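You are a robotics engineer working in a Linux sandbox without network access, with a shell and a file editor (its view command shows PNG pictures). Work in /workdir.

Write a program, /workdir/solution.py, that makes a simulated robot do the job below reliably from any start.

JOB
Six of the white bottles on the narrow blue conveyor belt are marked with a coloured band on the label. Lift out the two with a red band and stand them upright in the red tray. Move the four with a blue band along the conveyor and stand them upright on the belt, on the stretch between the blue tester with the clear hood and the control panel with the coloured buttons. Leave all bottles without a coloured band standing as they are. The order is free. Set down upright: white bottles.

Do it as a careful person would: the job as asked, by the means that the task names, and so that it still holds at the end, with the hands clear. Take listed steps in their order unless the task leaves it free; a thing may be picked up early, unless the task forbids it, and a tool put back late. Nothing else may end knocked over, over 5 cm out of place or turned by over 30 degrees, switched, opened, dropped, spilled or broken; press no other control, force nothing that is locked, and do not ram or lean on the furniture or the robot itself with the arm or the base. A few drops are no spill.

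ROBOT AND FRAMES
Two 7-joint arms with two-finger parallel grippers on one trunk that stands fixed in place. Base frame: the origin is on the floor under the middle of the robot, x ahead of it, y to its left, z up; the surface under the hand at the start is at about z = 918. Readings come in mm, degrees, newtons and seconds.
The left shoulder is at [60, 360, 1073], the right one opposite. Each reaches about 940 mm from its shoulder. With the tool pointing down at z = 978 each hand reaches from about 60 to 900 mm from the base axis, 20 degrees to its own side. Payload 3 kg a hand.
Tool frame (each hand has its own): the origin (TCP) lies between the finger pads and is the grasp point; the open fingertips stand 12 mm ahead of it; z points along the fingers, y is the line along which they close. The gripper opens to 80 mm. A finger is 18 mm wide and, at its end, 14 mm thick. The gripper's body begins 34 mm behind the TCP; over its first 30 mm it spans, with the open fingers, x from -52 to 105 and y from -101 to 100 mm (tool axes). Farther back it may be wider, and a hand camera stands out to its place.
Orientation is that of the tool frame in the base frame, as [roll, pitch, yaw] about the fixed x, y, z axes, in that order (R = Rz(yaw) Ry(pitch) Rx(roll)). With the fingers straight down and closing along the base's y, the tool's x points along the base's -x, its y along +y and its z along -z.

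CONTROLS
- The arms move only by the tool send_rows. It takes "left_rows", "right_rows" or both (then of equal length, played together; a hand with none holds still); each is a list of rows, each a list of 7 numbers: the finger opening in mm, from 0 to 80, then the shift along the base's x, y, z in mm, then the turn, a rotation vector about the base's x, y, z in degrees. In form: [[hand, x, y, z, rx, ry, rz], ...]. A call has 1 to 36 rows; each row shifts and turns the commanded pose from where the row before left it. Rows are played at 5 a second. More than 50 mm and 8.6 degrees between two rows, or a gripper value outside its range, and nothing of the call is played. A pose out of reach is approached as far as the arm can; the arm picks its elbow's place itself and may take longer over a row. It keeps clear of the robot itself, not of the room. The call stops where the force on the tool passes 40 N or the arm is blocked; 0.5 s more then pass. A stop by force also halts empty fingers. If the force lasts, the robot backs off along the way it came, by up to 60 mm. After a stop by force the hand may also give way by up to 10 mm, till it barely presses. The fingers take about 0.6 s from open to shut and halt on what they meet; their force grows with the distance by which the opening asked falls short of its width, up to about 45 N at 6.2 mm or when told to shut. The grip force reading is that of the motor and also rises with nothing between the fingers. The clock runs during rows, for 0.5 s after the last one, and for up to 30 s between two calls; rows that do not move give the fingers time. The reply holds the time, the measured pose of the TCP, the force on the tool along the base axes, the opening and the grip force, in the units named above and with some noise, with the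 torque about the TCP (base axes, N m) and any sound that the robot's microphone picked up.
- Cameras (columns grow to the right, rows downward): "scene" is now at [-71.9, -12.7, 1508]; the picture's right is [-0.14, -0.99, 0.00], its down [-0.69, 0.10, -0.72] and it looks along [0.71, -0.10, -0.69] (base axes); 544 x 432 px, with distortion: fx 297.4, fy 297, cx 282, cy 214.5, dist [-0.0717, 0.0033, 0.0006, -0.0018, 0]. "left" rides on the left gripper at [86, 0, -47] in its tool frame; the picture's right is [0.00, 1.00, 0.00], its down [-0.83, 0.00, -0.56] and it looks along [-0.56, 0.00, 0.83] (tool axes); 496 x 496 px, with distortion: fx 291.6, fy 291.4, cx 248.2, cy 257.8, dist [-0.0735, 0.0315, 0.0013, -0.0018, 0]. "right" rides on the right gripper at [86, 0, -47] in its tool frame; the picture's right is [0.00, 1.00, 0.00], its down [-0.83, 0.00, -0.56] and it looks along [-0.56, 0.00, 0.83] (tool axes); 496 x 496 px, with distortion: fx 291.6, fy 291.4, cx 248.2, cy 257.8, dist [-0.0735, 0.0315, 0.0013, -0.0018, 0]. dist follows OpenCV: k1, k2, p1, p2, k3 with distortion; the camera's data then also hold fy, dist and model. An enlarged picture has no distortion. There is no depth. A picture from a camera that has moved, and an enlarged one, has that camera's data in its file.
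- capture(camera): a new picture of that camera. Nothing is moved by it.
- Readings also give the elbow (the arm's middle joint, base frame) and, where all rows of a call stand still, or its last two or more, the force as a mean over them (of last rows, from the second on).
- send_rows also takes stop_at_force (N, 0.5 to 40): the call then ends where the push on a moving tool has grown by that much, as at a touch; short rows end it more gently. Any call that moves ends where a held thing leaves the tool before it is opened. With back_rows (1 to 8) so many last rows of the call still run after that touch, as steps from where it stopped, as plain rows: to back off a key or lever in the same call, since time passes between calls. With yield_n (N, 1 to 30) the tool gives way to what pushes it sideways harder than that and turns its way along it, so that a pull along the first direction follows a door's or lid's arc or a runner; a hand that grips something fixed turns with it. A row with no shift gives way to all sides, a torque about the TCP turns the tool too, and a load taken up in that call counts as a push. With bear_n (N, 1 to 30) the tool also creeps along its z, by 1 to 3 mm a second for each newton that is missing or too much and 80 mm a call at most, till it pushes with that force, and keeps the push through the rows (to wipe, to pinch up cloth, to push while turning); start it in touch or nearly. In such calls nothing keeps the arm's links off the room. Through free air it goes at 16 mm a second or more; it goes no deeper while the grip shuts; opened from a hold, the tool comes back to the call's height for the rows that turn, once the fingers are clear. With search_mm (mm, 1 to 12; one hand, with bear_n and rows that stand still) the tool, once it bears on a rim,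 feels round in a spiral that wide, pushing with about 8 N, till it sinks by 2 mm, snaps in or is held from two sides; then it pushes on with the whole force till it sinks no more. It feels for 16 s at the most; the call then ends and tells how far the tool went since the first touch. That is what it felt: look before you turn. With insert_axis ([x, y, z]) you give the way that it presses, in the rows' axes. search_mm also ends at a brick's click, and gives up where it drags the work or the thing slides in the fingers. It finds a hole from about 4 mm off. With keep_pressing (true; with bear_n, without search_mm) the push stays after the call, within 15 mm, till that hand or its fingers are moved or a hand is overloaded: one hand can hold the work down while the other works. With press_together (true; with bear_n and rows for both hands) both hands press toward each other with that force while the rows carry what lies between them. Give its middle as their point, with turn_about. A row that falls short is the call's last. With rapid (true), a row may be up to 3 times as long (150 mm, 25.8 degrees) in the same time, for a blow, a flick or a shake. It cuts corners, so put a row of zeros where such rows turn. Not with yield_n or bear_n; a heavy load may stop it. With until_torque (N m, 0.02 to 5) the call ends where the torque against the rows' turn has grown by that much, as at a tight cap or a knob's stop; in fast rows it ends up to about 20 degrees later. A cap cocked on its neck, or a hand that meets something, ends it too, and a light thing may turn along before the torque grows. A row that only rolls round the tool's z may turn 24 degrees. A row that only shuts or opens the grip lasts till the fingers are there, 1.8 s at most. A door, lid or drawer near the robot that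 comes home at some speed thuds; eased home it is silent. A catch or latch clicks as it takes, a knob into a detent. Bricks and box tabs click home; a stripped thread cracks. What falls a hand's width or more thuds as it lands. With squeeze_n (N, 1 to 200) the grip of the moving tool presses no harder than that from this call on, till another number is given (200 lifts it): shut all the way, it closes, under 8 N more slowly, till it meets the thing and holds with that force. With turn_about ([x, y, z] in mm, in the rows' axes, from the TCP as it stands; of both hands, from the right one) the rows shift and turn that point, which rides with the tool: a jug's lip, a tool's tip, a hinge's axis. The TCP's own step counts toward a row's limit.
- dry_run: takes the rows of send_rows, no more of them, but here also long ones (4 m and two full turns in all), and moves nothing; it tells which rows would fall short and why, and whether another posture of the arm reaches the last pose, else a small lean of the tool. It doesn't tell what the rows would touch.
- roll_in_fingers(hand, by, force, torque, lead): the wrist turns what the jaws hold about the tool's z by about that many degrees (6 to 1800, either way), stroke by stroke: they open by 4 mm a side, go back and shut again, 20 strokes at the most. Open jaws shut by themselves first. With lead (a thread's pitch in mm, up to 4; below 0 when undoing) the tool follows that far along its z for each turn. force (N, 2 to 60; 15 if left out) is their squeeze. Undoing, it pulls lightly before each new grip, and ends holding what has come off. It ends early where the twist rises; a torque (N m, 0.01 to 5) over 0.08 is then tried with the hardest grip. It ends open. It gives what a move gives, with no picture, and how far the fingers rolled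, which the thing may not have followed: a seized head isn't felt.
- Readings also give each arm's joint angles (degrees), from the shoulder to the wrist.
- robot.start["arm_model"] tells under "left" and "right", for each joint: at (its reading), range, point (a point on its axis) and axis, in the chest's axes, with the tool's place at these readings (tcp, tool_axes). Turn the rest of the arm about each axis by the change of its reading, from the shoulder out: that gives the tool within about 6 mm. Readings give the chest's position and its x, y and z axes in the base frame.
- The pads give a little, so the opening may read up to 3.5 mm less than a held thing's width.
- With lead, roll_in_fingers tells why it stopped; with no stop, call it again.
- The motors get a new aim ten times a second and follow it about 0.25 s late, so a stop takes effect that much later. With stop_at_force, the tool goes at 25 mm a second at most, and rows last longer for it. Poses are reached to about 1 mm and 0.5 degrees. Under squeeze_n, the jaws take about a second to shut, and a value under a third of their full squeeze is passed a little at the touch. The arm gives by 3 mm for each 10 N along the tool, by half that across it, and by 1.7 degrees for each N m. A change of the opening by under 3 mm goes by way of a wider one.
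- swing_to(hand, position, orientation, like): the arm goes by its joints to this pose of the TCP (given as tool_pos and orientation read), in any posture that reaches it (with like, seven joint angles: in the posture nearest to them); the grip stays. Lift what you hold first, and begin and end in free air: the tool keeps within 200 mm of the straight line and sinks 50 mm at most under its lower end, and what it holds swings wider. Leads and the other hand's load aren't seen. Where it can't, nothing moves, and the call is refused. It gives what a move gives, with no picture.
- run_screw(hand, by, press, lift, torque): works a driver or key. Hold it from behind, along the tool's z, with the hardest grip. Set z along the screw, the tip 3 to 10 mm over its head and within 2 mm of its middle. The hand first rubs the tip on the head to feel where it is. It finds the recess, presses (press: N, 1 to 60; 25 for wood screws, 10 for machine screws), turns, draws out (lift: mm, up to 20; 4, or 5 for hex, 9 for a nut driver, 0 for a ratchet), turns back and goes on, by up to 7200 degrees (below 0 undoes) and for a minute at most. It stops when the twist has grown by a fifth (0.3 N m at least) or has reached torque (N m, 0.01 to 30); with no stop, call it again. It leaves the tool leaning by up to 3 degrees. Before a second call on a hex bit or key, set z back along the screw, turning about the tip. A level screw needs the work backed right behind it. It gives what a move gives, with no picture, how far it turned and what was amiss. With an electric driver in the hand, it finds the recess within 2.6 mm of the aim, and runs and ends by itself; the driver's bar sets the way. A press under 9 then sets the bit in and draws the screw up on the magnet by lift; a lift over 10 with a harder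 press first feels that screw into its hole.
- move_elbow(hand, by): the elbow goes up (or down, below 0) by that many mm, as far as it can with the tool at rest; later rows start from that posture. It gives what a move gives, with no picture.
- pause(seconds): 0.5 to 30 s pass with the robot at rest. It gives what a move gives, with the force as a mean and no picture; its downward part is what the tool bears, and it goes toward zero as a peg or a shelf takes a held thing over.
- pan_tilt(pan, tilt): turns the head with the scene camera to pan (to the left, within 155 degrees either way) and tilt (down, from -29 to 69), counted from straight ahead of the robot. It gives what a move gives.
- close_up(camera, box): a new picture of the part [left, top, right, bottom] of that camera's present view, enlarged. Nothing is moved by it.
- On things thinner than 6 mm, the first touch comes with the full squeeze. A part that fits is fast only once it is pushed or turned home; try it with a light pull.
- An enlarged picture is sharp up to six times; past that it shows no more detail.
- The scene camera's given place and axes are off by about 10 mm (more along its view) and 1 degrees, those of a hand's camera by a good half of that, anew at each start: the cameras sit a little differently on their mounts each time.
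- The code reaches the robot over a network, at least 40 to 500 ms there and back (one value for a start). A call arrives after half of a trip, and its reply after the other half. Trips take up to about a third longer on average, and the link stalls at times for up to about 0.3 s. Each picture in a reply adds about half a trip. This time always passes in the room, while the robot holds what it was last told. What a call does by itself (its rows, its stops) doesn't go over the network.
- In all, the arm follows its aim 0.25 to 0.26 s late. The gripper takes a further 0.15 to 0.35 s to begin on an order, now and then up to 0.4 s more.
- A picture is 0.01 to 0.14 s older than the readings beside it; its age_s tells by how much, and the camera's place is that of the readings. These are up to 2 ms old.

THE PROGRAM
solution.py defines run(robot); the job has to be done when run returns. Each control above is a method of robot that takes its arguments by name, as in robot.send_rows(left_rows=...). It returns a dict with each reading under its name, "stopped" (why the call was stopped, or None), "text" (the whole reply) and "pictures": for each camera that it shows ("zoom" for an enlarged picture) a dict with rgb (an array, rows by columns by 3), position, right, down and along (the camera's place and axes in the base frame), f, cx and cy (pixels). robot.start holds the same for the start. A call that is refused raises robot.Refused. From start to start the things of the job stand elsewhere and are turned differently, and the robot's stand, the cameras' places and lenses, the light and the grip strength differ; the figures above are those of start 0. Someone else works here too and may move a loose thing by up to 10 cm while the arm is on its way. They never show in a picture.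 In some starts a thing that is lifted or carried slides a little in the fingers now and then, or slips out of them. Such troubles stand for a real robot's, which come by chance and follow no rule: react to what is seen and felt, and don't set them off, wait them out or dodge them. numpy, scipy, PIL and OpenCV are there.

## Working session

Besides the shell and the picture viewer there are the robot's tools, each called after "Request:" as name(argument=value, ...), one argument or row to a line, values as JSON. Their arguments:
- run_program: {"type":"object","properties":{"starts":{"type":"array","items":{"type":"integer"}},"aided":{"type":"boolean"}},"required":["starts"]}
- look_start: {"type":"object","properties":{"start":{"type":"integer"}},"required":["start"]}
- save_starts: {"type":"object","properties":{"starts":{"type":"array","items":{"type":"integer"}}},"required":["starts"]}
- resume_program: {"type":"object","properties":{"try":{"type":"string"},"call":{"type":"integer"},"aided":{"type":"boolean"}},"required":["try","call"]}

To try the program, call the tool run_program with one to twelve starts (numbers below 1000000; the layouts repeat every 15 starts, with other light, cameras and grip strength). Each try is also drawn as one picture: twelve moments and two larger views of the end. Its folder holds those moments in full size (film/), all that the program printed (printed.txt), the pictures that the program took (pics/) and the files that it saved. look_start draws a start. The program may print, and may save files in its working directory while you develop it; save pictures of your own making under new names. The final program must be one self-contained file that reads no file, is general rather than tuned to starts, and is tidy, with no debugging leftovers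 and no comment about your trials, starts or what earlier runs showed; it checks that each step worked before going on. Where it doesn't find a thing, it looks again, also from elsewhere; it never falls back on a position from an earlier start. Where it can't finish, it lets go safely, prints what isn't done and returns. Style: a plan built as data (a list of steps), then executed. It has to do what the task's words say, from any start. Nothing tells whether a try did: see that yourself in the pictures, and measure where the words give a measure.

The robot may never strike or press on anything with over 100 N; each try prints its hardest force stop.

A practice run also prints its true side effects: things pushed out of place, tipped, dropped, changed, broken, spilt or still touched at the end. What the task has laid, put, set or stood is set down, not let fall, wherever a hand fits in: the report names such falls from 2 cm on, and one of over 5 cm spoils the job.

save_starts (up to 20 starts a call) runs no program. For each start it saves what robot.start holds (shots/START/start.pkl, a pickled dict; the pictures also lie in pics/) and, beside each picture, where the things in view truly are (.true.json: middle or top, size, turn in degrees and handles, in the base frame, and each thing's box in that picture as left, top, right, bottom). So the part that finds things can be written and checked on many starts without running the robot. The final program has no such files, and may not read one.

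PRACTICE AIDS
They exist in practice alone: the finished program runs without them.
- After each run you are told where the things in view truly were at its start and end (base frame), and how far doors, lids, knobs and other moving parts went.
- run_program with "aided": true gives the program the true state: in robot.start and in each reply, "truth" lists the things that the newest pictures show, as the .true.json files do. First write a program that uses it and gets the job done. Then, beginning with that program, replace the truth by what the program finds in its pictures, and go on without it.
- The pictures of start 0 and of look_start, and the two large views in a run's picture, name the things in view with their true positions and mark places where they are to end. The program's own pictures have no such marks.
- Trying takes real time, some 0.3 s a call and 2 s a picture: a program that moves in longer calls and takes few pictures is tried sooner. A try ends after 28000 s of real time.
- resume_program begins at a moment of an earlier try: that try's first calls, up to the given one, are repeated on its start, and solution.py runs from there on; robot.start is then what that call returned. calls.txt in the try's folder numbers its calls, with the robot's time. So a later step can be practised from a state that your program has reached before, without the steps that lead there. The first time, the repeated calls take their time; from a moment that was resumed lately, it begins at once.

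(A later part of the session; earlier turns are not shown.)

```bash
cd /workdir; cat src/p3_world.py src/p4_paths.py
```

```text
# ---------------------------------------------------------------- the map

@dataclass(eq=False)
class Bottle:
    xy: np.ndarray
    error: float = 99.0          # how far off xy may be
    seen: int = 0                # number of the last look that showed it
    votes: dict = field(default_factory=lambda: {"plain": 0.01, "red": 0.0, "blue": 0.0})

    @property
    def band(self):
        return max(self.votes, key=self.votes.get)


@dataclass(eq=False)
class Fallen:
    """A banded bottle that lies on its side."""
    band: str
    foot: np.ndarray
    axis: np.ndarray

    def point(self, height):
        return self.foot + np.asarray(height, float)[..., None] * self.axis


@dataclass
class Frame:
    """A place and a heading on the bench, with local coordinates along and across that heading."""
    origin: np.ndarray
    angle: float

    def to_base(self, local):
        return self.origin + np.asarray(local, float) @ unit(np.array([self.angle, self.angle + 90]))

    def to_local(self, xy):
        return (np.asarray(xy)[..., :2] - self.origin) @ unit(np.array([self.angle, self.angle + 90])).T


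def cells(raster, xy, step=1):
    index = np.rint((xy[..., :2] - AREA_MIN) / step).astype(int)
    return raster[np.clip(index[..., 0], 0, raster.shape[0] - 1), np.clip(index[..., 1], 0, raster.shape[1] - 1)]


def top_view(views, colour, low, high, z):
    """How much of a colour the views show at height z, on a 2 mm raster of the bench."""
    places = at_height(area_grid(2), z)
    total, weight = 0.0, 1e-3
    for view in views:
        where = view.project(places)
        visible = pixels(view.open_mask(), where)
        total = total + visible * pixels(ramp(getattr(view, colour), low, high) * (view.bright > 0.12), where)
        weight = weight + visible
    return total / weight


def best_frame(score, start, stages):
    """Coarse to fine search over (x, y, angle). A stage is (spans, steps, width of the edge probes)."""
    best = np.array(start, float)
    for spans, steps, width in stages:
        tried = best + grid(*[np.arange(-a, a + b / 2, b) for a, b in zip(spans, steps)]).reshape(-1, 3)
        axes = np.stack([unit(tried[:, 2]), unit(tried[:, 2] + 90)], 1)
        scores = score(lambda raster, local: cells(raster, tried[:, None, :2] + local @ axes, 2), width)
        best = tried[scores >= scores.max() - 0.004].mean(0) if width < 5 else tried[scores.argmax()]
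    return Frame(best[:2], best[2]), scores.max()


class World:
    """What is known of the bench. In the belt's frame x runs across it, away from the robot, y along it."""

    def __init__(self):
        self.bottles, self.fallen = [], []
        self.belt = self.tray = None
        self.tester_y = self.panel_y = None
        self.looks = 0

    def marked(self, band=None):
        return [b for b in self.bottles if b.band != "plain" and band in (None, b.band)]

    def forget(self, bottle):
        self.bottles = [b for b in self.bottles if b is not bottle]
        self.fallen = [b for b in self.fallen if b is not bottle]

    def lacks(self, band):
        return len(self.marked(band)) + sum(fallen.band == band for fallen in self.fallen) < WANTED[band]

    def taken(self, skip=None):
        """The places that bottles take up."""
        standing = [bottle.xy for bottle in self.bottles if bottle is not skip]
        return standing + [point[:2] for fallen in self.fallen for point in fallen.point([10, BAND_H, 58, 86])]

    def floor(self, xy):
        if self.tray and (np.abs(self.tray.to_local(xy)) < TRAY_HALF).all():
            return TRAY_Z
        return BENCH_Z if self.belt and abs(self.belt.to_local(xy)[0]) > BELT_HALF + 8 else BELT_Z

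    def stretch(self):
        """From where to where along the belt the blue bottles belong."""
        return self.panel_y + 20, self.tester_y - 82

    def is_home(self, bottle):
        if bottle.band == "red":
            return bool((np.abs(self.tray.to_local(bottle.xy)) < TRAY_HALF - BODY_R).all())
        across, along = self.belt.to_local(bottle.xy)
        return abs(across) < BELT_HALF - BODY_R and self.stretch()[0] + 25 < along < self.stretch()[1] - 25

    def homes(self, band):
        """Places for the bottles with this band, the preferred ones first."""
        if band == "red":
            return self.tray.to_base([[-42, 0], [42, 0], [0, 0], [-55, 25], [55, -25], [-55, -25], [55, 25]])
        far, near = self.stretch()
        along = np.r_[np.linspace(far + 62, near - 58, WANTED["blue"]), np.arange(far + 45, near - 44, 10)]
        return self.belt.to_base([[0, y] for y in along])

    def obstacles(self, skip=None):
        """Everything as upright prisms: (corners, rounding, top)."""
        def box(x0, x1, y0, y1, top):
            return self.belt.to_base([[x0, y0], [x1, y0], [x1, y1], [x0, y1]]), 0, top

        things = []
        for bottle in self.bottles:
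            if bottle is not skip:
                things += [([bottle.xy], BODY_R, BELT_Z + SHOULDER_H), ([bottle.xy], CAP_R, BELT_Z + TOP_H)]
                if bottle.band == "plain" and self.belt and self.belt.to_local(bottle.xy)[0] < -85:
                    things.append(([bottle.xy], 62, 945))                      # the tray that it stands in
        for fallen in self.fallen:
            if fallen is not skip:
                ends = fallen.point([10, TOP_H - 10])
                things.append((ends[:, :2], BODY_R + 2, ends[:, 2].max() + BODY_R))
        if self.tray:
            rim = self.tray.to_base((TRAY_HALF - 3) * [[1, 1], [1, -1], [-1, -1], [-1, 1]])
            things += [([rim[k - 1], rim[k]], 3, TRAY_RIM_Z) for k in range(4)]
        if self.belt:
            things.append(box(90, 450, -900, 900, 1018))                       # glassware and tools behind the belt
            if self.tester_y is None:
                things.append(box(106, 450, -900, 900, 1100))
            else:
                y = self.tester_y
                things += [box(78, 280, y - 82, y + 82, 984),                  # the tester, its hood and handle
                           box(137, 280, y - 57, y + 57, 1100), box(106, 140, y - 44, y + 44, 1090)]
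            if self.panel_y is not None:
                y = self.panel_y
                things += [box(-290, -70, y - 110, y, 1000), box(-290, -70, y - 500, y - 110, 1060),
                           box(48, 72, y - 85, y + 20, 960), box(45, 70, y - 44, y - 17, 1046)]   # gate and lever
        return things

    def heights(self, around, above=0.0, skip=None):
        """A 1 mm raster of the obstacles' tops, each grown sideways and upward."""
        raster = np.full(AREA_SIZE, BENCH_Z, np.float32)
        for corners, rounding, top in sorted(self.obstacles(skip), key=lambda thing: thing[2]):
            corners = np.rint((np.array(corners) - AREA_MIN)[:, ::-1] * 16).astype(np.int32)
            cv2.fillConvexPoly(raster, corners, top + above, shift=4)
            if rounding + around >= 1:
                cv2.polylines(raster, [np.vstack([corners, corners[:1]])], True, top + above,
                              int(round(2 * (rounding + around))), shift=4)
        return raster

    def clearance(self, places, above, skip=None):
        """How far each place is from the nearest thing that is higher than `above`."""
        free = (self.heights(0.0, skip=skip) <= above).astype(np.uint8)
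        return cells(cv2.distanceTransform(free, cv2.DIST_L2, 5), places)

    # ---- what the pictures add

    def absorb(self, view, slack=0.0):
        """Brings the bottles up to date with a view. A view with slack is too coarse to rule one out."""
        self.looks += 1
        unseen = list(self.bottles)
        for cap in sorted(view.caps, key=lambda c: -c.fit):
            middle = view.locate(cap.pixel, BELT_Z + CAP_H)
            middle = view.locate(cap.pixel, self.floor(middle) + CAP_H)
            if self.belt and self.belt.to_local(middle)[0] > 100 + slack:
                continue
            error = slack + (0.3 + 1.5 / view.scale(middle)) / cap.fit ** 2
            bottle = min(self.bottles, key=lambda b: distance(b.xy, middle), default=None)
            if bottle is None or distance(bottle.xy, middle) > 30:
                bottle = Bottle(middle[:2])
                self.bottles.append(bottle)
            elif bottle in unseen:
                unseen.remove(bottle)
            else:
                continue
            if error < 1.3 * bottle.error or distance(bottle.xy, middle) > 2 * error + 2:
                bottle.xy, bottle.error = middle[:2], error
            bottle.seen = self.looks
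        tops, visible = self.heights(-1.0), view.open_mask()

        def in_sight(points, beyond):
            rays = normed(view.position - points)
            along = points[..., None, :] + rays[..., None, :] * np.arange(beyond, 260, 4)[:, None]
            return (cells(tops, along) < along[..., 2]).all(-1) & (view.read(visible, points) > 0.99)

        for bottle in list(self.bottles):
            if bottle not in unseen:
                read_band(view, bottle, self.floor(bottle.xy), in_sight)
            elif not slack:
                lid = at_height(bottle.xy + 9 * unit(np.arange(0, 360, 45)), BELT_Z + TOP_H + 1)
                plain_to_see = view.scale(lid[0]) > 0.6 and view.steepness(lid[0]) > 0.45 and in_sight(lid, 4).all()
                if plain_to_see and view.read(view.gold, lid - 4 * UP).mean() < 0.25:
                    self.forget(bottle)

    def find_belt(self, views):
        blue = top_view(views, "blue", 0.12, 0.3, BELT_Z)
        along = np.arange(-600, 400, 12.0)

        def score(read, width):
            def line(across):
                return read(blue, np.stack([np.full_like(along, across), along], -1))
            return sum((line(side * (BELT_HALF - width)) - line(side * (BELT_HALF + width))).mean(1) for side in (-1, 1))

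        belt, fit = best_frame(score, (750, 0, 0), [((300, 0, 24), (6, 1, 1), 10), ((10, 0, 1.5), (1, 1, 0.15), 3)])
        if fit > 0.08:
            self.belt = belt
        return fit > 0.08

    def find_tester(self, views):
        """The tester is the blue top with a green button and display just behind the belt."""
        blue, green = top_view(views, "blue", 0.08, 0.2, 968), top_view(views, "green", 0.12, 0.3, 972)
        along = np.arange(-700, 700, 2.0)
        strip = self.belt.to_base(grid(np.arange(80, 136, 4.0), along))
        blue, green = cells(blue, strip, 2), cells(green, strip, 2)
        cover = ramp(np.maximum(blue, green).mean(0), 0.15, 0.45)
        shape = np.r_[-np.ones(15), np.ones(80), -np.ones(15)] / 80
        score = np.convolve(cover, shape, "same") * (np.convolve(green.mean(0), np.ones(80) / 80, "same") > 0.02)
        if score.max() > 0.6:
            self.tester_y = along[score > score.max() - 0.03].mean()
        return score.max() > 0.6

    def find_panel(self, views):
        """The panel begins just before its green button, which has a red one beside it."""
        places = area_grid(2)
        across, along = np.moveaxis(self.belt.to_local(places), -1, 0)
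        for view in views:
            green = ndimage.uniform_filter(top_view([view], "green", 0.12, 0.3, 968), 5) > 0.7
            red = ndimage.uniform_filter(top_view([view], "red", 0.25, 0.5, 968), 5) > 0.7
            labels, count = ndimage.label(green & (across > -330) & (across < -80) & (along < self.tester_y - 250))
            for button in sorted((places[labels == k].mean(0) for k in range(1, count + 1)), key=lambda p: -p[1]):
                if red[distance(places, button - 46 * unit(self.belt.angle + 90)) < 20].any():
                    self.panel_y = self.belt.to_local(button)[1] + 55
                    return True
        return False

    def find_tray(self, views):
        """Fits the tray's outline to the edge of the red patch; parts of it may be hidden."""
        rim, foot = (top_view(views, "red", 0.4, 0.6, z) for z in (TRAY_RIM_Z - 2, BENCH_Z + 2))
        body = ndimage.uniform_filter(rim, 45)
        if body.max() < 0.35:
            return False
        sides = [(np.array(side), t) for side in ((1, 0), (-1, 0), (0, 1), (0, -1))
                 for t in np.linspace(-0.85, 0.85, 9 if side[0] else 13)]
        edge = np.array([(side + t * np.abs(side[::-1])) * TRAY_HALF for side, t in sides])
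        outward = np.array([side for side, _ in sides])
        inside = grid(np.linspace(-85, 85, 6), np.linspace(-55, 55, 4)).reshape(-1, 2)

        def score(read, width):
            def red(out):
                return np.minimum(read(rim, edge + outward * out), read(foot, edge + outward * (out - 2)))
            return 0.7 * (red(-width) - red(width)).mean(1) + 0.3 * read(rim, inside).mean(1)

        start = (*area_grid(2)[body > 0.9 * body.max()].mean(0), 0)
        tray, fit = best_frame(score, start, [((90, 90, 90), (10, 10, 6), 12), ((12, 12, 6), (3, 3, 2), 6),
                                              ((5, 5, 3), (1, 1, 0.75), 3)])
        if self.tray:
            _, as_before = best_frame(score, (*self.tray.origin, self.tray.angle), [((4, 4, 2), (2, 2, 1), 3)])
            if fit > max(as_before + 0.12, 0.4):
                self.move_tray(tray)
        elif fit > 0.55:
            self.tray = tray
        return fit > 0.55

    def move_tray(self, tray):
        """What stands in a tray that was moved has gone with it."""
        tray.angle += 180 * round((self.tray.angle - tray.angle) / 180)
        for bottle in self.bottles:
            if self.floor(bottle.xy) == TRAY_Z:
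                bottle.xy, bottle.error = tray.to_base(self.tray.to_local(bottle.xy)), 10.0
        self.tray = tray


def read_band(view, bottle, floor, in_sight):
    """Adds a vote on a standing bottle's band, if enough of its label is in sight."""
    sight = view.position - at_height(bottle.xy, floor + BAND_H)
    slant = np.linalg.norm(sight[:2]) / np.linalg.norm(sight)
    band = side_points(view, bottle.xy, floor, BAND_H + np.array([-4, 0, 4]))
    paper = side_points(view, bottle.xy, floor, (46, 52, 58))
    on_band, on_paper = in_sight(band, 12), in_sight(paper, 12)
    if 14 * slant * view.scale(band[1, 4]) < 3.5 or on_band.sum() < 10 or on_paper.sum() < 8:
        return
    red, blue = (view.read(colour, band)[on_band] - np.median(view.read(colour, paper)[on_paper])
                 for colour in (view.red, view.blue))
    shares = {"red": np.mean(red > 0.25), "blue": np.mean(blue > 0.15)}
    shares["plain"] = 0.6 * (1 - sum(shares.values()))
    for name in bottle.votes:
        bottle.votes[name] = 0.8 * bottle.votes[name] + shares[name] * on_band.mean()


# ---------------------------------------------------------------- the hand and its paths

SHOULDERS = {"left": np.array([60.0, 360.0, 1073.0]), "right": np.array([60.0, -360.0, 1073.0])}
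INWARD = {"left": -1, "right": 1}    # the wrist can turn much farther this way than the other
WRIST_REACH = 702.0                  # from the shoulder to the wrist, with the elbow still bent
< truncated lines 301-307 >
...RGINS = ((3.0, 1e4), (6.0, 6.0), (10.0, 1.5), (16.0, 0.4))     # (gap, cost of having less than that)
YAWS = np.arange(-127.5, 128, 7.5)
LEANS = (0, 8, 15, 21, 27)
EASY = 9.0                           # a carry that costs less than this is better than changing hands
RAISING_LEAN, RAISING_H = -40.0, 92.0     # the grip from which a lying bottle can be swung upright


class Pose(namedtuple("Pose", "position yaw lean roll", defaults=[0.0])):
    """Fingers down, then leaned about their closing line toward the heading `yaw`, away from the camera.

    `roll` tips the closing line itself. The fields may be arrays, for many poses at once.
    """

    @property
    def turn(self):
        angles = np.stack(np.broadcast_arrays(self.yaw, 180.0 - np.asarray(self.lean), self.roll), -1)
        return Rotation.from_euler("ZYX", angles, degrees=True)

    def raised(self, by):
        return self._replace(position=self.position + UP * by)


Carry = namedtuple("Carry", "cost hand lean places yaws")
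Grip = namedtuple("Grip", "cost hand pose width raises")


def wrist_yaw(hand, position, yaw):
    """The same heading, counted the way round that the wrist can turn."""
    ahead = heading(position - SHOULDERS[hand])
    return ahead + INWARD[hand] * ((INWARD[hand] * (yaw - ahead) + 135) % 360 - 135)


def pose_of(hand, position, turn):
    axes = -turn.as_matrix()
    lean, roll = np.degrees([np.arcsin(axes[2, 0]), np.arctan2(axes[2, 1], axes[2, 2])])
    return Pose(position, wrist_yaw(hand, position, heading(axes[:, 0])), lean, roll)


def finger_boxes(opening):
    return [((-10, side * opening / 2, front), (10, side * (opening / 2 + thick), back))
            for side in (-1, 1) for thick, front, back in ((15, 12, -10), (21, -10, -22), (27, -22, -34))]


def box_points(low, high, spacing):
    points = grid(*[np.linspace(a, b, int(np.ceil(abs(b - a) / spacing)) + 1) for a, b in zip(low, high)]).reshape(-1, 3)
    return points[(np.isclose(points, low) | np.isclose(points, high)).any(1)]


@lru_cache
def hand_points(opening):
    return np.vstack([box_points(*box, 15) for box in HAND_BOXES] + [box_points(*box, 8) for box in finger_boxes(opening)])


def reach_cost(hand, poses):
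    """Small within easy reach, huge beyond the arm's length or the wrist's range."""
    pointing = poses.turn.as_matrix()[..., 2]
    outward = poses.position - 207 * pointing - SHOULDERS[hand]
    along = (outward * pointing).sum(-1)
    length = np.hypot(along, np.sqrt((outward ** 2).sum(-1) - along ** 2) - 88)
    twist = INWARD[hand] * (poses.yaw - heading(outward))
    beyond = (length > WRIST_REACH) | (twist < -102) | (twist > 190) | (INWARD[hand] * poses.position[..., 1] > 330)
    return ramp(length, WRIST_REACH - 25, WRIST_REACH) + 1e4 * beyond


class Room:
    """Tells how tight poses of the hand are among the mapped obstacles."""

    def __init__(self, world, skip=None):
        self.rasters = [(world.heights(gap, gap, skip), cost) for gap, cost in MARGINS]

    def cost(self, poses, body):
        """`body` are points in the tool's frame."""
        offsets = body.astype(np.float32) @ np.swapaxes(poses.turn.as_matrix(), -1, -2).astype(np.float32)
        points = poses.position[..., None, :].astype(np.float32) + offsets
        x, y = (np.clip(points[..., k] - np.float32(AREA_MIN[k] - 0.5), 0, AREA_SIZE[k] - 1).astype(np.int32) for k in (0, 1))
        flat = x * AREA_SIZE[1] + y
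        return sum(cost * (raster.take(flat) > points[..., 2]).any(-1) for raster, cost in self.rasters)

    def way_cost(self, hand, way, body):
        poses = between(way)
        costs = np.minimum(self.cost(poses, body), 300) + np.minimum(reach_cost(hand, poses), 30) + 0.1
        return costs.sum()


def resample(points, spacing):
    run = np.r_[0, np.cumsum(np.linalg.norm(np.diff(points, axis=0), axis=1) + 1e-9)]
    even = np.linspace(0, run[-1], int(run[-1] / spacing) + 2)
    return np.stack([np.interp(even, run, column) for column in points.T], -1)


def between(way, spacing=12.0, lever=130.0):
    """Closely spaced poses along a list of poses. A turn counts as the way of a point at `lever`."""
    per_degree = np.radians(lever)
    points = resample(np.array([[*pose.position, *np.multiply(pose[1:], per_degree)] for pose in way]), spacing)
    return Pose(points[:, :3], *points[:, 3:].T / per_degree)


def low_route(world, bottle, start, goal):
    """Places of the grip on a way that keeps a bottle just above the bench and wide of other things."""
    step = 5
    places = area_grid(step)
    rise = np.maximum(cells(world.heights(BODY_R + 4, skip=bottle), places) - BELT_Z, 0)
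    gap = world.clearance(places, BELT_Z, bottle) - BODY_R
    toll = 1 + 0.25 * rise + 4.0 * (gap < 8) + 2.0 * (gap < 18) + 1.0 * (gap < 38)
    toll += 4.0 * (1 - ramp(world.clearance(places, BELT_Z + SHOULDER_H - 8, bottle), 40, 125))
    number = np.arange(toll.size).reshape(toll.shape)
    inner = number[2:-2, 2:-2].ravel()
    moves = ((1, 0), (0, 1), (1, 1), (1, -1), (2, 1), (2, -1), (1, 2), (1, -2))
    ends = [inner + dx * toll.shape[1] + dy for dx, dy in moves]
    costs = [np.hypot(*move) * (toll.flat[inner] + toll.flat[end]) for move, end in zip(moves, ends)]
    graph = sparse.csr_matrix((np.concatenate(costs), (np.tile(inner, len(moves)), np.concatenate(ends))), (toll.size,) * 2)
    _, before = dijkstra(graph, directed=False, indices=cells(number, goal, step), return_predecessors=True)
    nodes = [cells(number, start, step)]
    while before[nodes[-1]] >= 0:
        nodes.append(before[nodes[-1]])
    way = resample(np.vstack([start, places.reshape(-1, 2)[nodes[1:-1]], goal]), 2.0)
    way[1:-1] = ndimage.gaussian_filter1d(way, 4, axis=0, mode="nearest")[1:-1]
    way = resample(way, 8.0)
    tops = np.maximum(cells(world.heights(BODY_R + 2, skip=bottle), way), [world.floor(place) for place in way])
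    tops = ndimage.gaussian_filter1d(ndimage.maximum_filter1d(tops, 13, mode="nearest"), 1.5, mode="nearest")
    return at_height(way, tops + CLEARANCE + GRIP_H)


def plan_carry(world, room, hand, lean, places, first_yaw=None, picking=True):
    """The best yaw of the hand at each place of a route. None where the hand can't follow it."""
    def end_cost(xy):
        grips = Pose(at_height(xy, world.floor(xy) + GRIP_H), YAWS, lean)
        return 3 * (room.cost(grips, hand_points(AJAR)) + reach_cost(hand, grips.raised(HOVER))) + np.abs(YAWS) / 200

    total = end_cost(places[0]) if picking else np.zeros(len(YAWS))
    if first_yaw is not None:
        total = total + 1e4 * (np.abs(YAWS - first_yaw) > 3.8)
    last = end_cost(places[-1])
    if total.min() >= 1e4 or last.min() >= 1e4:
        return None
    options = []
    for place in places:
        shifted = np.stack([np.r_[np.inf, total[:-1]] + 0.08, total, np.r_[total[1:], np.inf] + 0.08])
        options.append(shifted.argmin(0) - 1)
        poses = Pose(place, YAWS, lean)
        total = shifted.min(0) + 0.3 * room.cost(poses, hand_points(2 * CAP_R)) + 0.1 * reach_cost(hand, poses)
    total = total + last
    if total.min() >= 1e3:
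        return None
    choice = [total.argmin()]
    for option in options[::-1]:
        choice.append(choice[-1] + option[choice[-1]])
    return Carry(total.min() + (lean / 9) ** 2, hand, lean, np.vstack([places[0], places]), YAWS[choice[::-1]])


def poses_of(carry):
    yaws = ndimage.gaussian_filter1d(carry.yaws, 1.0, mode="nearest")
    yaws[[0, -1]] = carry.yaws[[0, -1]]
    return [Pose(place, yaw, carry.lean) for place, yaw in zip(carry.places, yaws)]


def best_carry(world, bottle, goal, ruled_out):
    places, room = low_route(world, bottle, bottle.xy, goal), Room(world, bottle)
    carries = [plan_carry(world, room, hand, lean, places)
               for hand in SHOULDERS for lean in LEANS if (hand, lean) not in ruled_out]
    return min(filter(None, carries), key=lambda carry: carry.cost, default=None)


def free_way(world, hand, start, goal, opening):
    """Poses for the empty hand: straight if there is room, else drawn up and back on the way."""
    room = Room(world)

    def aside(pose, z, back):
        position = pose.position.copy()
        position[2] = max(position[2], z)
        if world.belt and back is not None:
            position[:2] -= unit(world.belt.angle) * max(world.belt.to_local(position)[0] + back, 0)
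        return pose._replace(position=position)

    ways = [[aside(start, z, back), aside(goal, z, back), goal] for z in (1050, 1095, 1135) for back in (None, 40, 130)]
    return min(ways, key=lambda way: room.way_cost(hand, [start, *way], hand_points(opening)))


def viewpoint(world, hand, aim, swing, span):
    """A pose from which the hand's camera sees a place; `swing` turns it off the arm's own heading."""
    room = Room(world)
    for more, turned in ((0, swing), (50, swing), (50, swing / 2), (120, swing / 2), (0, 90 * INWARD[hand]), (220, 0), (350, 0)):
        for lean in (0, 10, 20, -15):
            pose = Pose(at_height(aim, BELT_Z + 70), heading(aim - SHOULDERS[hand][:2]) + turned, lean)
            sight = pose._replace(lean=lean + CAMERA_SLANT - 4).turn.apply(UP)
            pose.position[:] -= (span + more) * sight + pose.turn.apply(CAMERA)
            pose.position[2] = np.clip(pose.position[2], 1095, 1260)
            tight = room.cost(pose, hand_points(WIDE)) + reach_cost(hand, pose)
            if tight < 0.9 and distance(pose.position, SHOULDERS[hand]) > 260 and pose.position[0] > 220:
                return pose
    raise Trouble("no place to look from")


def spare_places(world, bottle, near, hands, room_wanted, reach):
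    """Clear places on the bench within `reach` of the shoulders of these hands; roomy ones close to `near` first."""
    places = area_grid(10).reshape(-1, 2)
    across, gap = world.belt.to_local(places)[:, 0], world.clearance(places, BELT_Z, bottle)
    barred = (across > -95) | (across < -420) | (np.abs(places[:, 1]) > 330) | (gap < BODY_R + 12)
    barred |= (np.abs(world.tray.to_local(places)) < TRAY_HALF).all(1)
    price = distance(places, near) + 1e5 * barred + 8 * np.maximum(room_wanted - gap, 0)
    for hand in hands:
        span = distance(places, SHOULDERS[hand])
        price += 10 * np.maximum(np.maximum(span - reach, 350 - span), 0)
    return places[price.argsort()[:300]]


def body_points(pose, width, foot, axis):
    """Points of a hand and of the core of the bottle in it, in the tool's frame."""
    side = normed(np.cross(axis, pose.turn.apply(UP) + [0.3, 0.2, 0]))
    ring = (BODY_R - 4.5) * unit(np.arange(0, 360, 45)) @ [side, np.cross(axis, side)]
    points = foot + np.linspace(0, SHOULDER_H, 6)[:, None, None] * axis + ring
    return np.vstack([hand_points(width), pose.turn.inv().apply(points.reshape(-1, 3) - pose.position)])


def standing_ways(world, hand, start, bottle, foot, axis, goal):
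    """Ways that bring a held bottle, however it hangs, upright over its goal or a nearer place; the best first."""
    room, body = Room(world, bottle), body_points(start, 2 * CAP_R, foot, axis)
    spots = spare_places(world, bottle, foot, [hand], 80, 720)[::3]
    price = distance(spots, foot) / 20 + np.arange(len(spots)) / 25
    if goal is not None:
        spots, price = np.vstack([goal, spots]), np.r_[distance(goal, foot) / 20 - 4, price]
    feet = at_height(spots, [world.floor(spot) for spot in spots])
    righting = Rotation.align_vectors([UP], [axis])[0]
    upright, ways = pose_of(hand, start.position, righting * start.turn), []
    for twist in range(-90, 91, 30):
        grip = (Rotation.from_euler("z", twist, degrees=True) * righting).apply(start.position - foot)
        ends = upright._replace(position=feet + grip, yaw=upright.yaw + twist)
        costs = price + abs(twist) / 30 + room.cost(ends, hand_points(AJAR)) + 3 * reach_cost(hand, ends.raised(HOVER))
        for k in {0, costs.argmin()}:
            end = ends._replace(position=ends.position[k]).raised(CLEARANCE)
            for lift in (0, 38, 100):
                z = max(end.position[2] + lift, start.position[2] + CLEARANCE)
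                lifted, above = (pose.raised(z - pose.position[2]) for pose in (start, end))
                for middle in (lifted._replace(position=above.position), above._replace(position=lifted.position)):
                    way = [lifted, middle, above, end]
                    ways.append((costs[k] + lift / 5 + room.way_cost(hand, way, body) / 3, way, spots[k]))
    return [(way, spot) for cost, way, spot in sorted(ways, key=lambda option: option[0]) if cost < 500]


def lying_grips(world, fallen):
    """The grips that there is room for on a lying bottle, the best first."""
    room, grips = Room(world, fallen), []
    holds = [(height, lean, back) for height in (48, 30, 60, RAISING_H) for lean in (0, -15, 15, -28) for back in (0, 180)]
    for hand in SHOULDERS:
        for height, lean, back in [(RAISING_H, RAISING_LEAN, 0), *holds]:
            position = fallen.point(height) + 2 * UP
            pose = Pose(position, wrist_yaw(hand, position, heading(fallen.axis) + back), lean)
            width, raises = 2 * (CAP_R if height > SHOULDER_H else BODY_R), lean == RAISING_LEAN
            cost = room.cost(pose, hand_points(width + 14)) + 3 * reach_cost(hand, pose.raised(60))
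            cost += distance(position, SHOULDERS[hand]) / 300 + (0 if raises else 8 + abs(lean) / 15 + abs(height - 48) / 30)
            if cost < 1e3:
                grips.append(Grip(cost, hand, pose, width, raises))
    return sorted(grips, key=lambda grip: grip.cost)


def righting_way(world, fallen, grip):
    """From a grip on a lying bottle to a clear place, where it ends upright or, at least, handier to grip."""
    room, hand, start = Room(world, fallen), grip.hand, grip.pose
    spot = spare_places(world, fallen, start.position, [hand], 150, 540)[0]
    body = body_points(start, grip.width, fallen.foot, fallen.axis)
    pitch = np.degrees(np.arcsin(fallen.axis[2])) * np.cos(np.radians(start.yaw - heading(fallen.axis)))
    ways = []
    for lift in (CLEARANCE, 50, 115):
        for twist in (0, 45, -45, 90):
            direction = heading(spot - SHOULDERS[hand][:2]) + INWARD[hand] * twist
            yaw = wrist_yaw(hand, at_height(spot, 0.0), start.yaw + direction - heading(fallen.axis))
            lifted = start.raised(lift)
            arrived = lifted._replace(position=at_height(spot, lifted.position[2]))
            laid = Pose(at_height(spot, BENCH_Z + BODY_R + 2 + CLEARANCE), yaw, start.lean - pitch)
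            way = [lifted, arrived, laid._replace(position=arrived.position), laid]
            if grip.raises:
                way[-1:] = [Pose(at_height(spot, BENCH_Z + CLEARANCE + RAISING_H * up + BODY_R * flat), yaw, laid.lean + angle)
                            for angle in range(15, 91, 15) for flat, up in [unit(angle)]]
            ways.append((room.way_cost(hand, way, body) + lift / 10, way))
    cost, way = min(ways, key=lambda pair: pair[0])
    return way if cost < 300 else None
```

```bash
cd /workdir; cat src/p5_arm.py
```

```text
# ---------------------------------------------------------------- the arms

PARKED_JOINTS = [-34, -42, 0, 135, 0, 87, -34]


class Arm:
    def __init__(self, robot, hand):
        self.robot, self.hand = robot, hand
        self.mount = np.zeros(6)
        self.opening = WIDE
        self.load, self.load_width = None, 0.0
        self.hang = None             # the load's foot and axis in the tool's frame
        self.parked = False
        self.note(robot.start)

    def note(self, reply):
        position = np.array(reply[self.hand + "_tool_pos"], float)
        self.turn = Rotation.from_euler("xyz", reply[self.hand + "_orientation"], degrees=True)
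        self.pose = pose_of(self.hand, position, self.turn)
        self.width = reply[self.hand + "_grip_width"]
        self.askew = abs(reply[self.hand + "_joint angles"][2])

    def rows(self, poses):
        """Rows from the present pose through these poses."""
        shifts = np.diff(np.vstack([self.pose.position, poses.position]), axis=0)
        turns = Rotation.concatenate([self.turn, poses.turn])
        twists = (turns[1:] * turns[:-1].inv()).as_rotvec(degrees=True)
        return [[self.opening, *shift.tolist(), *twist.tolist()] for shift, twist in zip(shifts, twists)]

    def send(self, rows, **options):
        """Plays rows. Gives the reason if they were stopped."""
        for first in range(0, len(rows), 36):
            reply = self.robot.send_rows(**{self.hand + "_rows": rows[first:first + 36]}, **options)
            self.note(reply)
            if reply["stopped"]:
                return reply["stopped"]
        return None

    def glide(self, way, speed, **options):
        """Goes through poses with a gentle start and end. Gives the reason if it was stopped."""
        self.parked = False
        fine = between([self.pose, *way], 0.5, max(130, 1.6 * speed))
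        last = len(fine.yaw) - 1
        count = int(np.ceil(last * 0.5 / (0.2 * speed))) + (2 if speed > 30 else 0)
        pace = np.minimum(np.minimum(np.arange(count), np.arange(count)[::-1]) + 1, 3 if speed > 30 else 1)
        stops = np.rint(np.cumsum(pace) / pace.sum() * last).astype(int)
        return self.send(self.rows(Pose(*(values[stops] for values in fine))), **options)

    def move(self, way, speed, within=8.0, **options):
        """Like glide, but it has to get there."""
        stopped = self.glide(way, speed, **options)
        if stopped:
            raise Trouble(f"{self.hand} arm {stopped}")
        if np.linalg.norm(self.pose.position - way[-1].position) > within:
            raise Trouble(f"{self.hand} arm fell short")

    def straighten(self, pose):
        """Over many moves the elbow wanders sideways; this brings it back. For the parked arm only."""
        self.note(self.robot.swing_to(hand=self.hand, position=pose.position.tolist(), like=PARKED_JOINTS,
                                      orientation=pose.turn.as_euler("xyz", degrees=True).tolist()))

    def fingers(self, opening):
        self.opening = opening
        self.send([[opening, 0, 0, 0, 0, 0, 0]] * 3)

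    def grasp(self, load, width):
        self.load, self.load_width = load, width
        self.fingers(0.0)
        if not self.holds():
            raise Trouble("the fingers missed the bottle")

    def holds(self):
        return self.load is not None and 2 * CAP_R - 9 < self.width < self.load_width + 4

    def can_follow(self, way):
        poses = between([self.pose, *way], 1.0)
        some = np.linspace(0, len(poses.yaw) - 1, 25).astype(int)[1:]
        rows = self.rows(Pose(*(values[some] for values in poses)))
        return "would fall short" not in self.robot.dry_run(**{self.hand + "_rows": rows})["text"]

    def in_base(self, points):
        return self.pose.position + self.turn.apply(points)

    def pads(self):
        return self.in_base([PAD_MIDDLE * [1, side, 1] + [0, side * self.width / 2, 0] for side in (-1, 1)])

    def look(self):
        hiding = [self.in_base(box_points(np.array(low) + [-2, 0, 0], np.array(high) + [2, 0, 0], 99))
                  for low, high in finger_boxes(self.width - 3)]
        view = View(self.robot.capture(camera=self.hand)["pictures"][self.hand], self.mount, hiding)
        if not self.load:
            find_caps(view)
        return view

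    def hanging(self):
        """Foot and axis of the held bottle."""
        return self.in_base(self.hang[0]), self.turn.apply(self.hang[1])

    def note_hang(self, foot, axis):
        self.hang = self.turn.inv().apply([foot - self.pose.position, axis])

    def load_has_slid(self):
        """Looks at the bottle that hangs by its cap and notes how it hangs now, if that has changed."""
        foot, axis, shares = find_hanging(self.look(), self.load.band, self.pose.position, self.pose.yaw)
        slid = shares.mean() > 0.6 and np.linalg.norm(foot - self.hanging()[0]) > 8
        if slid:
            self.note_hang(foot, axis)
        return slid
```

```bash
cd /workdir; cat src/p6_job.py
```

```text
# ---------------------------------------------------------------- the job

Step = namedtuple("Step", "action subject")
TRIES = 3
LEG = 18         # poses of a carry between two looks


class Job:
    def __init__(self, robot):
        self.robot = robot
        self.arms = {hand: Arm(robot, hand) for hand in SHOULDERS}
        self.world = World()
        self.scene_mount = np.zeros(6)
        self.scene_view = None
        self.surveyed = False
        self.confirmed = set()
        self.setbacks = Counter()
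        self.last_place = None

    # ---- getting about

    def travel(self, arm, goal, opening):
        for other in self.arms.values():
            if other is not arm or arm.askew > 35:
                self.park(other)
        way = free_way(self.world, arm.hand, arm.pose, goal, max(opening, arm.opening))
        arm.opening = opening
        arm.move(way, 170)

    def park(self, arm):
        if not arm.parked:
            goal = Pose(np.array([330, -540 * INWARD[arm.hand], 1220.0]), 0.0, 0.0)
            arm.move(free_way(self.world, arm.hand, arm.pose, goal, arm.opening), 200, within=40)
            if arm.askew > 10:
                arm.straighten(goal)
            arm.parked = True

    def park_both(self):
        for arm in sorted(self.arms.values(), key=lambda arm: arm.pose.position[2]):
            self.park(arm)

    # ---- looking

    def from_head(self, around=None, half=0.0):
        """A picture of the scene camera: all of it, or enlarged around a place."""
        hiding = [arm.in_base(box_points(*box, 999)) for arm in self.arms.values()
                  for box in HAND_BOXES + finger_boxes(arm.width) + [((-90, -90, -300), (90, 90, -110))]]
        hiding += [arm.pose.position + box_points((-22, -22, -GRIP_H - 12), (22, 22, 10), 999)
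                   for arm in self.arms.values() if arm.load]
        if around is None:
            self.scene_view = View(self.robot.capture(camera="scene")["pictures"]["scene"], self.scene_mount, hiding)
            return self.scene_view
        whole, middle = self.scene_view, at_height(around, BELT_Z + 45)
        size = np.minimum(2 * half * whole.scale(middle) / whole.size[0], 1) * whole.size
        corner = np.clip(whole.project(middle) - size / 2, 0, whole.size - size)
        box = [int(v) for v in (*corner, *(corner + size))]
        view = View(self.robot.close_up(camera="scene", box=box)["pictures"]["zoom"], self.scene_mount, hiding)
        find_caps(view)
        return view

    def from_hand(self, aim, swing, span, arm=None):
        arm = arm or min(self.arms.values(), key=lambda arm: distance(aim, SHOULDERS[arm.hand]) + 60 * arm.parked)
        self.travel(arm, viewpoint(self.world, arm.hand, aim[:2], swing, span), WIDE)
        return arm.look()

    def look_at(self, aim, swing=0.0, span=230.0):
        view = self.from_hand(aim, swing, span)
        self.world.absorb(view)
        return view

    def overview(self):
        """With the arms aside, the head finds the belt and, roughly, the bottles on it."""
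        self.park_both()
        for pan, tilt in ((0, 44), (0, 32), (-15, 40), (15, 40)):
            self.robot.pan_tilt(pan=pan, tilt=tilt)
            rough = World()
            if rough.find_belt([self.from_head()]):
                views = [self.from_head(rough.belt.to_base([-50, y]), 270) for y in (330, -80)]
                for view in views:
                    rough.absorb(view, slack=6)
                if rough.marked():
                    return rough, views
        raise Trouble("found no belt with banded bottles")

    def calibrate(self, arm, aim):
        """Pictures of a place from several sides, from which the hand's camera is corrected."""
        views = []
        for swing, span in ((-40, 220), (0, 290), (40, 220), (0, 190), (20, 330), (-20, 260)):
            views.append(self.from_hand(aim, swing, span, arm))
            if len(views) == 1:
                pads = arm.pads()
            if len(views) >= 4 and calibrate_hand(views, pads):
                return views
        raise Trouble(f"could not calibrate the {arm.hand} camera")

    def survey(self, _):
        """Calibrates the cameras and maps the bench."""
        rough, head_views = self.overview()
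        world = self.world = World()
        world.belt, views = rough.belt, []
        for hand, arm in self.arms.items():
            nearest = sorted(rough.marked(), key=lambda b: distance(b.xy, SHOULDERS[hand]))[:4]
            views += self.calibrate(arm, np.mean([b.xy for b in nearest], axis=0))
        world.find_belt(views)
        for view in views:
            world.absorb(view)
        known = [at_height(b.xy, world.floor(b.xy) + CAP_H) for b in world.bottles if b.error < 4]
        if not calibrate_scene(head_views, np.array(known)):
            raise Trouble("could not calibrate the scene camera")
        for view in head_views:
            world.absorb(view, slack=6)
        self.find_stretch(views[-4:])
        self.find_tray()
        self.surveyed = True

    def find_stretch(self, views):
        """Finds the tester, then the control panel to the right of it."""
        world = self.world
        aims = [0, -200, 200, -400]
        while not world.find_tester(views):
            if not aims:
                raise Trouble("found no tester")
            views = [self.look_at(world.belt.to_base([40, aims.pop(0)]), span=320)]
        for count, (y, swing) in enumerate(((-290, 0), (-420, -35), (-550, -35), (-350, -60))):
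            views = [*views, self.look_at(world.belt.to_base([-50, world.tester_y + y]), swing, 300)]
            if count and world.find_panel([views[-1], views[-2], self.scene_view]):
                tester, panel = world.belt.to_base([[0, world.tester_y], [0, world.panel_y]])
                world.find_belt(views)
                world.tester_y, world.panel_y = world.belt.to_local([tester, panel])[:, 1]
                return
        raise Trouble("found no control panel")

    def find_tray(self):
        if self.world.find_tray([self.from_head()]):
            return
        self.park_both()
        if self.world.find_tray([self.from_head()]):
            return
        for y in (-250, 50, 300):
            if self.world.find_tray([self.look_at(np.array([480.0, y]), span=380)]):
                return
        raise Trouble("found no red tray")

    def find_fallen(self, band, around):
        """Looks at a place from two sides and enters a bottle that lies there."""
        views = []
        for swing in (-35, 35, 0):
            views.append(self.from_hand(around, swing, 190))
            lying = len(views) > 1 and find_lying(views, band, self.world.taken(), self.world.floor)
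            if lying:
                self.world.fallen.append(Fallen(band, *lying))
                return self.world.fallen[-1]
        return None

    def search(self, band):
        """Looks for a missing bottle, standing or lying: where the last trouble was, then all over the bench."""
        world = self.world
        sweep = [(0, 330), (0, 100), (0, -130), (0, -360), (-230, -300), (-230, -50), (-230, 220), (-420, 150), (-420, -150)]
        aims = [(world.belt.to_base(place), 25 - 50 * (self.setbacks[Step("search", band)] % 2), 290) for place in sweep]
        if self.last_place is not None:
            aims = [(self.last_place, 0, 240), (self.last_place, 40, 320), *aims]
        for aim, swing, span in aims:
            view = self.from_hand(aim, swing, span)
            hint = find_lying([view], band, world.taken(), world.floor)
            if not (hint and self.find_fallen(band, hint[0] + 48 * hint[1])):
                world.absorb(view)
            if not world.lacks(band):
                return
        raise Trouble(f"a bottle with a {band} band is missing")

    def inspect(self, band):
        """Sees for itself that the bottles with this band stand where they belong."""
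        world = self.world
        since = world.looks
        if band == "red":
            self.find_tray()
        self.last_place = np.mean([b.xy for b in world.marked(band)], axis=0)
        for swing in (0, 35, -35):
            self.look_at(self.last_place, swing, 250)
            if sum(b.seen > since and world.is_home(b) for b in world.marked(band)) >= WANTED[band]:
                self.confirmed.add(band)
                return
        world.bottles = [b for b in world.bottles if b.band != band or b.seen > since or not world.is_home(b)]
        raise Trouble(f"the bottles with a {band} band are not all in place")

    # ---- moving a standing bottle

    def free_home(self, bottle):
        others = self.world.taken(bottle)
        for gap in (56, 46, 40):
            for home in self.world.homes(bottle.band):
                if not others or distance(others, home).min() > gap:
                    return home
        raise Trouble("no free place to set the bottle")

    def choose_carry(self, bottle, ruled_out):
        """Straight to its home if one hand can do that with ease, else to where the other hand takes over."""
        world = self.world
        home = self.free_home(bottle)
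        direct = best_carry(world, bottle, home, ruled_out)
        if direct is None or direct.cost > EASY:
            relay = spare_places(world, bottle, (bottle.xy + home) / 2, SHOULDERS, 110, 720)[0]
            first = best_carry(world, bottle, relay, ruled_out) if distance(relay, bottle.xy) > 40 else None
            if first and (direct is None or first.cost + EASY < direct.cost):
                return first, lambda: spare_places(world, bottle, relay, SHOULDERS, 110, 720)[0]
        if direct is None:
            raise Trouble("no way to move the bottle")
        return direct, lambda: self.free_home(bottle)

    def grip_pose(self, xy, yaw, lean):
        return Pose(at_height(xy, self.world.floor(xy) + GRIP_H), yaw, lean)

    def approach(self, bottle):
        """Brings a hand over a bottle and sees from there that it is the right one, in the right place."""
        world, band, ruled_out = self.world, bottle.band, set()
        for _ in range(8):
            carry, find_goal = self.choose_carry(bottle, ruled_out)
            arm, planned_at = self.arms[carry.hand], bottle.xy
            self.travel(arm, self.grip_pose(bottle.xy, carry.yaws[0], carry.lean).raised(HOVER), AJAR)
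            route = carry.places[:, :2]
            world.absorb(self.from_head(route.mean(0), max(np.ptp(route, axis=0).max() / 2 + 90, 270)), slack=6)
            world.absorb(arm.look())
            if bottle not in world.bottles or bottle.seen != world.looks or bottle.band != band:
                world.forget(bottle)
                raise Trouble("the bottle is not where it was seen")
            if distance(bottle.xy, planned_at) > 6:
                continue
            places = low_route(world, bottle, bottle.xy, find_goal())
            checked = plan_carry(world, Room(world, bottle), arm.hand, carry.lean, places, carry.yaws[0])
            if checked is None:
                continue
            grip, rest = (self.grip_pose(places[k], checked.yaws[k], carry.lean) for k in (0, -1))
            if arm.can_follow([grip, *poses_of(checked), rest, rest.raised(HOVER)]):
                return arm, grip, find_goal
            ruled_out.add((carry.hand, carry.lean))
        raise Trouble("found no grip on the bottle")

    def pick_up(self, arm, bottle, grip, width):
        self.confirmed.clear()
        arm.move([grip.raised(min(26, arm.pose.position[2] - grip.position[2]))], 60)
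        arm.move([grip], 25, stop_at_force=5)
        if np.linalg.norm(arm.pose.position - grip.position) > 1.3:
            arm.move([grip], 20, stop_at_force=5)
        arm.grasp(bottle, width)

    def haul(self, arm, way, speed):
        """Moves a held bottle and checks that it is still held."""
        try:
            arm.move(way, speed)
        finally:
            self.last_place = arm.pose.position[:2]
        if not arm.holds():
            raise Trouble("the bottle slipped out")

    def carry(self, arm, find_goal):
        """Takes the held bottle toward its goal in short legs, with a look after each. Ends early if it slides."""
        world, bottle = self.world, arm.load
        yaw, lean = arm.pose.yaw, arm.pose.lean
        for leg in range(25):
            goal = find_goal()
            if leg and distance(goal, arm.pose.position) < 5:
                return goal
            places = low_route(world, bottle, arm.pose.position[:2], goal)
            carry = plan_carry(world, Room(world, bottle), arm.hand, lean, places, yaw, picking=False)
            if carry is None:
                raise Trouble("the way is blocked")
            way = poses_of(carry)
            legs_left = int(np.ceil(len(way) / LEG))
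            count = len(way) // legs_left
            if way[0].position[2] > arm.pose.position[2] + 3:
                self.haul(arm, way[:1], 50)
            self.haul(arm, way[:count], 60)
            bottle.xy, yaw = arm.pose.position[:2], carry.yaws[count - 1]
            if arm.load_has_slid():
                return goal
            world.find_tray([self.from_head()])
            if legs_left == 2:
                world.absorb(self.from_head(goal, 200), slack=6)
        raise Trouble("the goal keeps moving")

    def lower(self, arm, by):
        """Lowers the held bottle till a surface takes it. Tells whether that was about as far down as expected."""
        rest = arm.pose.raised(-by)
        touched = by > CLEARANCE + 8 and arm.glide([rest.raised(CLEARANCE)], 25, stop_at_force=3)
        touched = touched or arm.glide([rest.raised(-11)], 10, stop_at_force=3)
        if not arm.holds():
            raise Trouble("the bottle slipped out")
        if not touched:
            raise Trouble("the bottle met no surface")
        return arm.pose.position[2] < rest.position[2] + 6

    def let_go(self, arm):
        arm.fingers(arm.load_width + AJAR - 2 * CAP_R)
        arm.load = None
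        arm.move([arm.pose.raised(max(BELT_Z + GRIP_H + HOVER - arm.pose.position[2], 10))], 60, within=20)

    def hold_upright(self, arm, goal):
        """Turns and shifts the hand till its bottle hangs upright over the goal or a nearer place. Gives that place."""
        for way, spot in standing_ways(self.world, arm.hand, arm.pose, arm.load, *arm.hanging(), goal)[:30:3]:
            if arm.can_follow(way):
                self.haul(arm, way[:1], 30)
                self.haul(arm, way[1:], 45)
                arm.load_has_slid()
                return spot
        raise Trouble("no room to stand the bottle up")

    def set_down(self, arm, goal):
        """Stands the held bottle at its goal or, if it has slid on the way, nearby. Lets go and sees that it stays."""
        world, bottle = self.world, arm.load
        for _ in range(5):
            foot, axis = arm.hanging()
            if goal is None or distance(foot, goal) > 8 or distance(axis, UP) > 0.1:
                goal = self.hold_upright(arm, goal)
            elif self.lower(arm, foot[2] - world.floor(foot)):
                break
            elif not arm.load_has_slid():
                goal = None
        else:
            raise Trouble("found no footing for the bottle")
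        bottle.xy, bottle.error = arm.hanging()[0][:2], 10.0
        self.let_go(arm)
        world.absorb(arm.look())
        if bottle.seen != world.looks:
            world.forget(bottle)
            raise Trouble("the bottle does not stand where it was set")

    def bring(self, bottle):
        """Moves a bottle to its home, if need be by way of places where it is gripped anew."""
        for _ in range(8):
            if bottle not in self.world.bottles or self.world.is_home(bottle):
                return
            self.last_place = bottle.xy
            arm, grip, find_goal = self.approach(bottle)
            self.pick_up(arm, bottle, grip, 2 * CAP_R)
            arm.note_hang(at_height(arm.pose.position, self.world.floor(bottle.xy)), UP)
            self.set_down(arm, self.carry(arm, find_goal))
        raise Trouble("the bottle does not get home")

    # ---- standing up a bottle that fell

    def approach_fallen(self, fallen):
        """Brings a hand over a lying bottle and sees from there that it has not rolled away."""
        world = self.world
        for grip in lying_grips(world, fallen)[:10]:
            arm, way = self.arms[grip.hand], righting_way(world, fallen, grip)
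            hover = grip.pose.raised(75)
            if way and arm.can_follow([hover, grip.pose, *way]):
                self.travel(arm, hover, grip.width + 14)
                foot, axis, shares = fit_bottle([Likeness(arm.look(), fallen.band)], fallen.foot, fallen.axis,
                                                np.eye(3)[:2], [np.cross(UP, fallen.axis)])
                if shares.mean() < 0.5 or distance(foot + 48 * axis, fallen.point(48)) > 5:
                    world.forget(fallen)
                    raise Trouble("the bottle does not lie where it was seen")
                return arm, grip, way
        raise Trouble("no room to grip the lying bottle")

    def stand_up(self, fallen):
        """Swings a lying bottle upright on a clear place; if there is no room for that grip, first lays it there."""
        world = self.world
        self.last_place = fallen.point(48)[:2]
        arm, grip, way = self.approach_fallen(fallen)
        self.pick_up(arm, fallen, grip.pose, grip.width)
        arm.note_hang(fallen.foot, fallen.axis)
        self.haul(arm, way[:1], 50)
        self.haul(arm, way[1:], 70)
        world.forget(fallen)
        if grip.raises:
            arm.load = Bottle(arm.hanging()[0][:2])
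            arm.load.votes[fallen.band] = 1.0
            world.bottles.append(arm.load)
            arm.load_has_slid()
            self.set_down(arm, arm.load.xy)
        else:
            self.lower(arm, CLEARANCE)
            self.let_go(arm)

    # ---- the plan

    def free_hands(self):
        """After trouble: what a hand still holds is set down, and the hands are drawn up."""
        world = self.world
        for arm in self.arms.values():
            load = arm.load
            if arm.holds() and isinstance(load, Bottle):
                try:
                    arm.load_has_slid()
                    self.set_down(arm, None)
                except Trouble as trouble:
                    print(f"setting down: {trouble}")
            if arm.holds():
                arm.glide([arm.pose.raised(BENCH_Z + 15 - arm.pose.position[2])], 15, stop_at_force=3)
            if arm.load:
                world.forget(load)
                self.let_go(arm)
            elif arm.pose.position[2] < BELT_Z + GRIP_H + HOVER - 8:
                arm.glide([arm.pose.raised(BELT_Z + GRIP_H + HOVER - arm.pose.position[2])], 50)

    def make_plan(self):
        """The steps that can be planned from the present map. A step that failed goes last, then is left out."""
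        world = self.world
        if self.surveyed:
            waiting = sorted((b for b in world.marked() if not world.is_home(b)), key=lambda b: world.belt.to_local(b.xy).sum())
            stages = [[Step("search", band) for band in WANTED if world.lacks(band)],
                      [*(Step("stand_up", fallen) for fallen in world.fallen), *(Step("bring", bottle) for bottle in waiting)],
                      [Step("inspect", band) for band in WANTED if band not in self.confirmed and self.all_home(band)]]
        else:
            stages = [[Step("survey", None)]]
        plans = [sorted((s for s in steps if self.setbacks[s] < TRIES), key=lambda s: self.setbacks[s]) for steps in stages]
        return next(filter(None, plans), [])

    def all_home(self, band):
        return sum(map(self.world.is_home, self.world.marked(band))) >= WANTED[band]

    def execute(self, plan):
        """Runs steps till one fails or changes what can be planned."""
        for step in plan:
            try:
                getattr(self, step.action)(step.subject)
            except (Trouble, self.robot.Refused) as trouble:
                print(f"{step.action}: {trouble}")
                for search in (Step("search", band) for band in WANTED if step.action != "search"):
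                    self.setbacks[search] = min(self.setbacks[search], TRIES - 1)
                self.setbacks[step] += 1
                self.free_hands()
                return
            if step.action == "stand_up":
                return

    def work(self):
        for _ in range(40):
            plan = self.make_plan()
            if not plan:
                return
            self.execute(plan)


def run(robot):
    job = Job(robot)
    try:
        job.work()
        job.park_both()
    except (Trouble, robot.Refused) as trouble:
        print(f"had to stop: {trouble}")
    for band, wanted in WANTED.items():
        if band not in job.confirmed:
            placed = sum(map(job.world.is_home, job.world.marked(band))) if job.surveyed else 0
            print(f"not done: {placed} of {wanted} bottles with a {band} band were set in place, and that is not confirmed")
```

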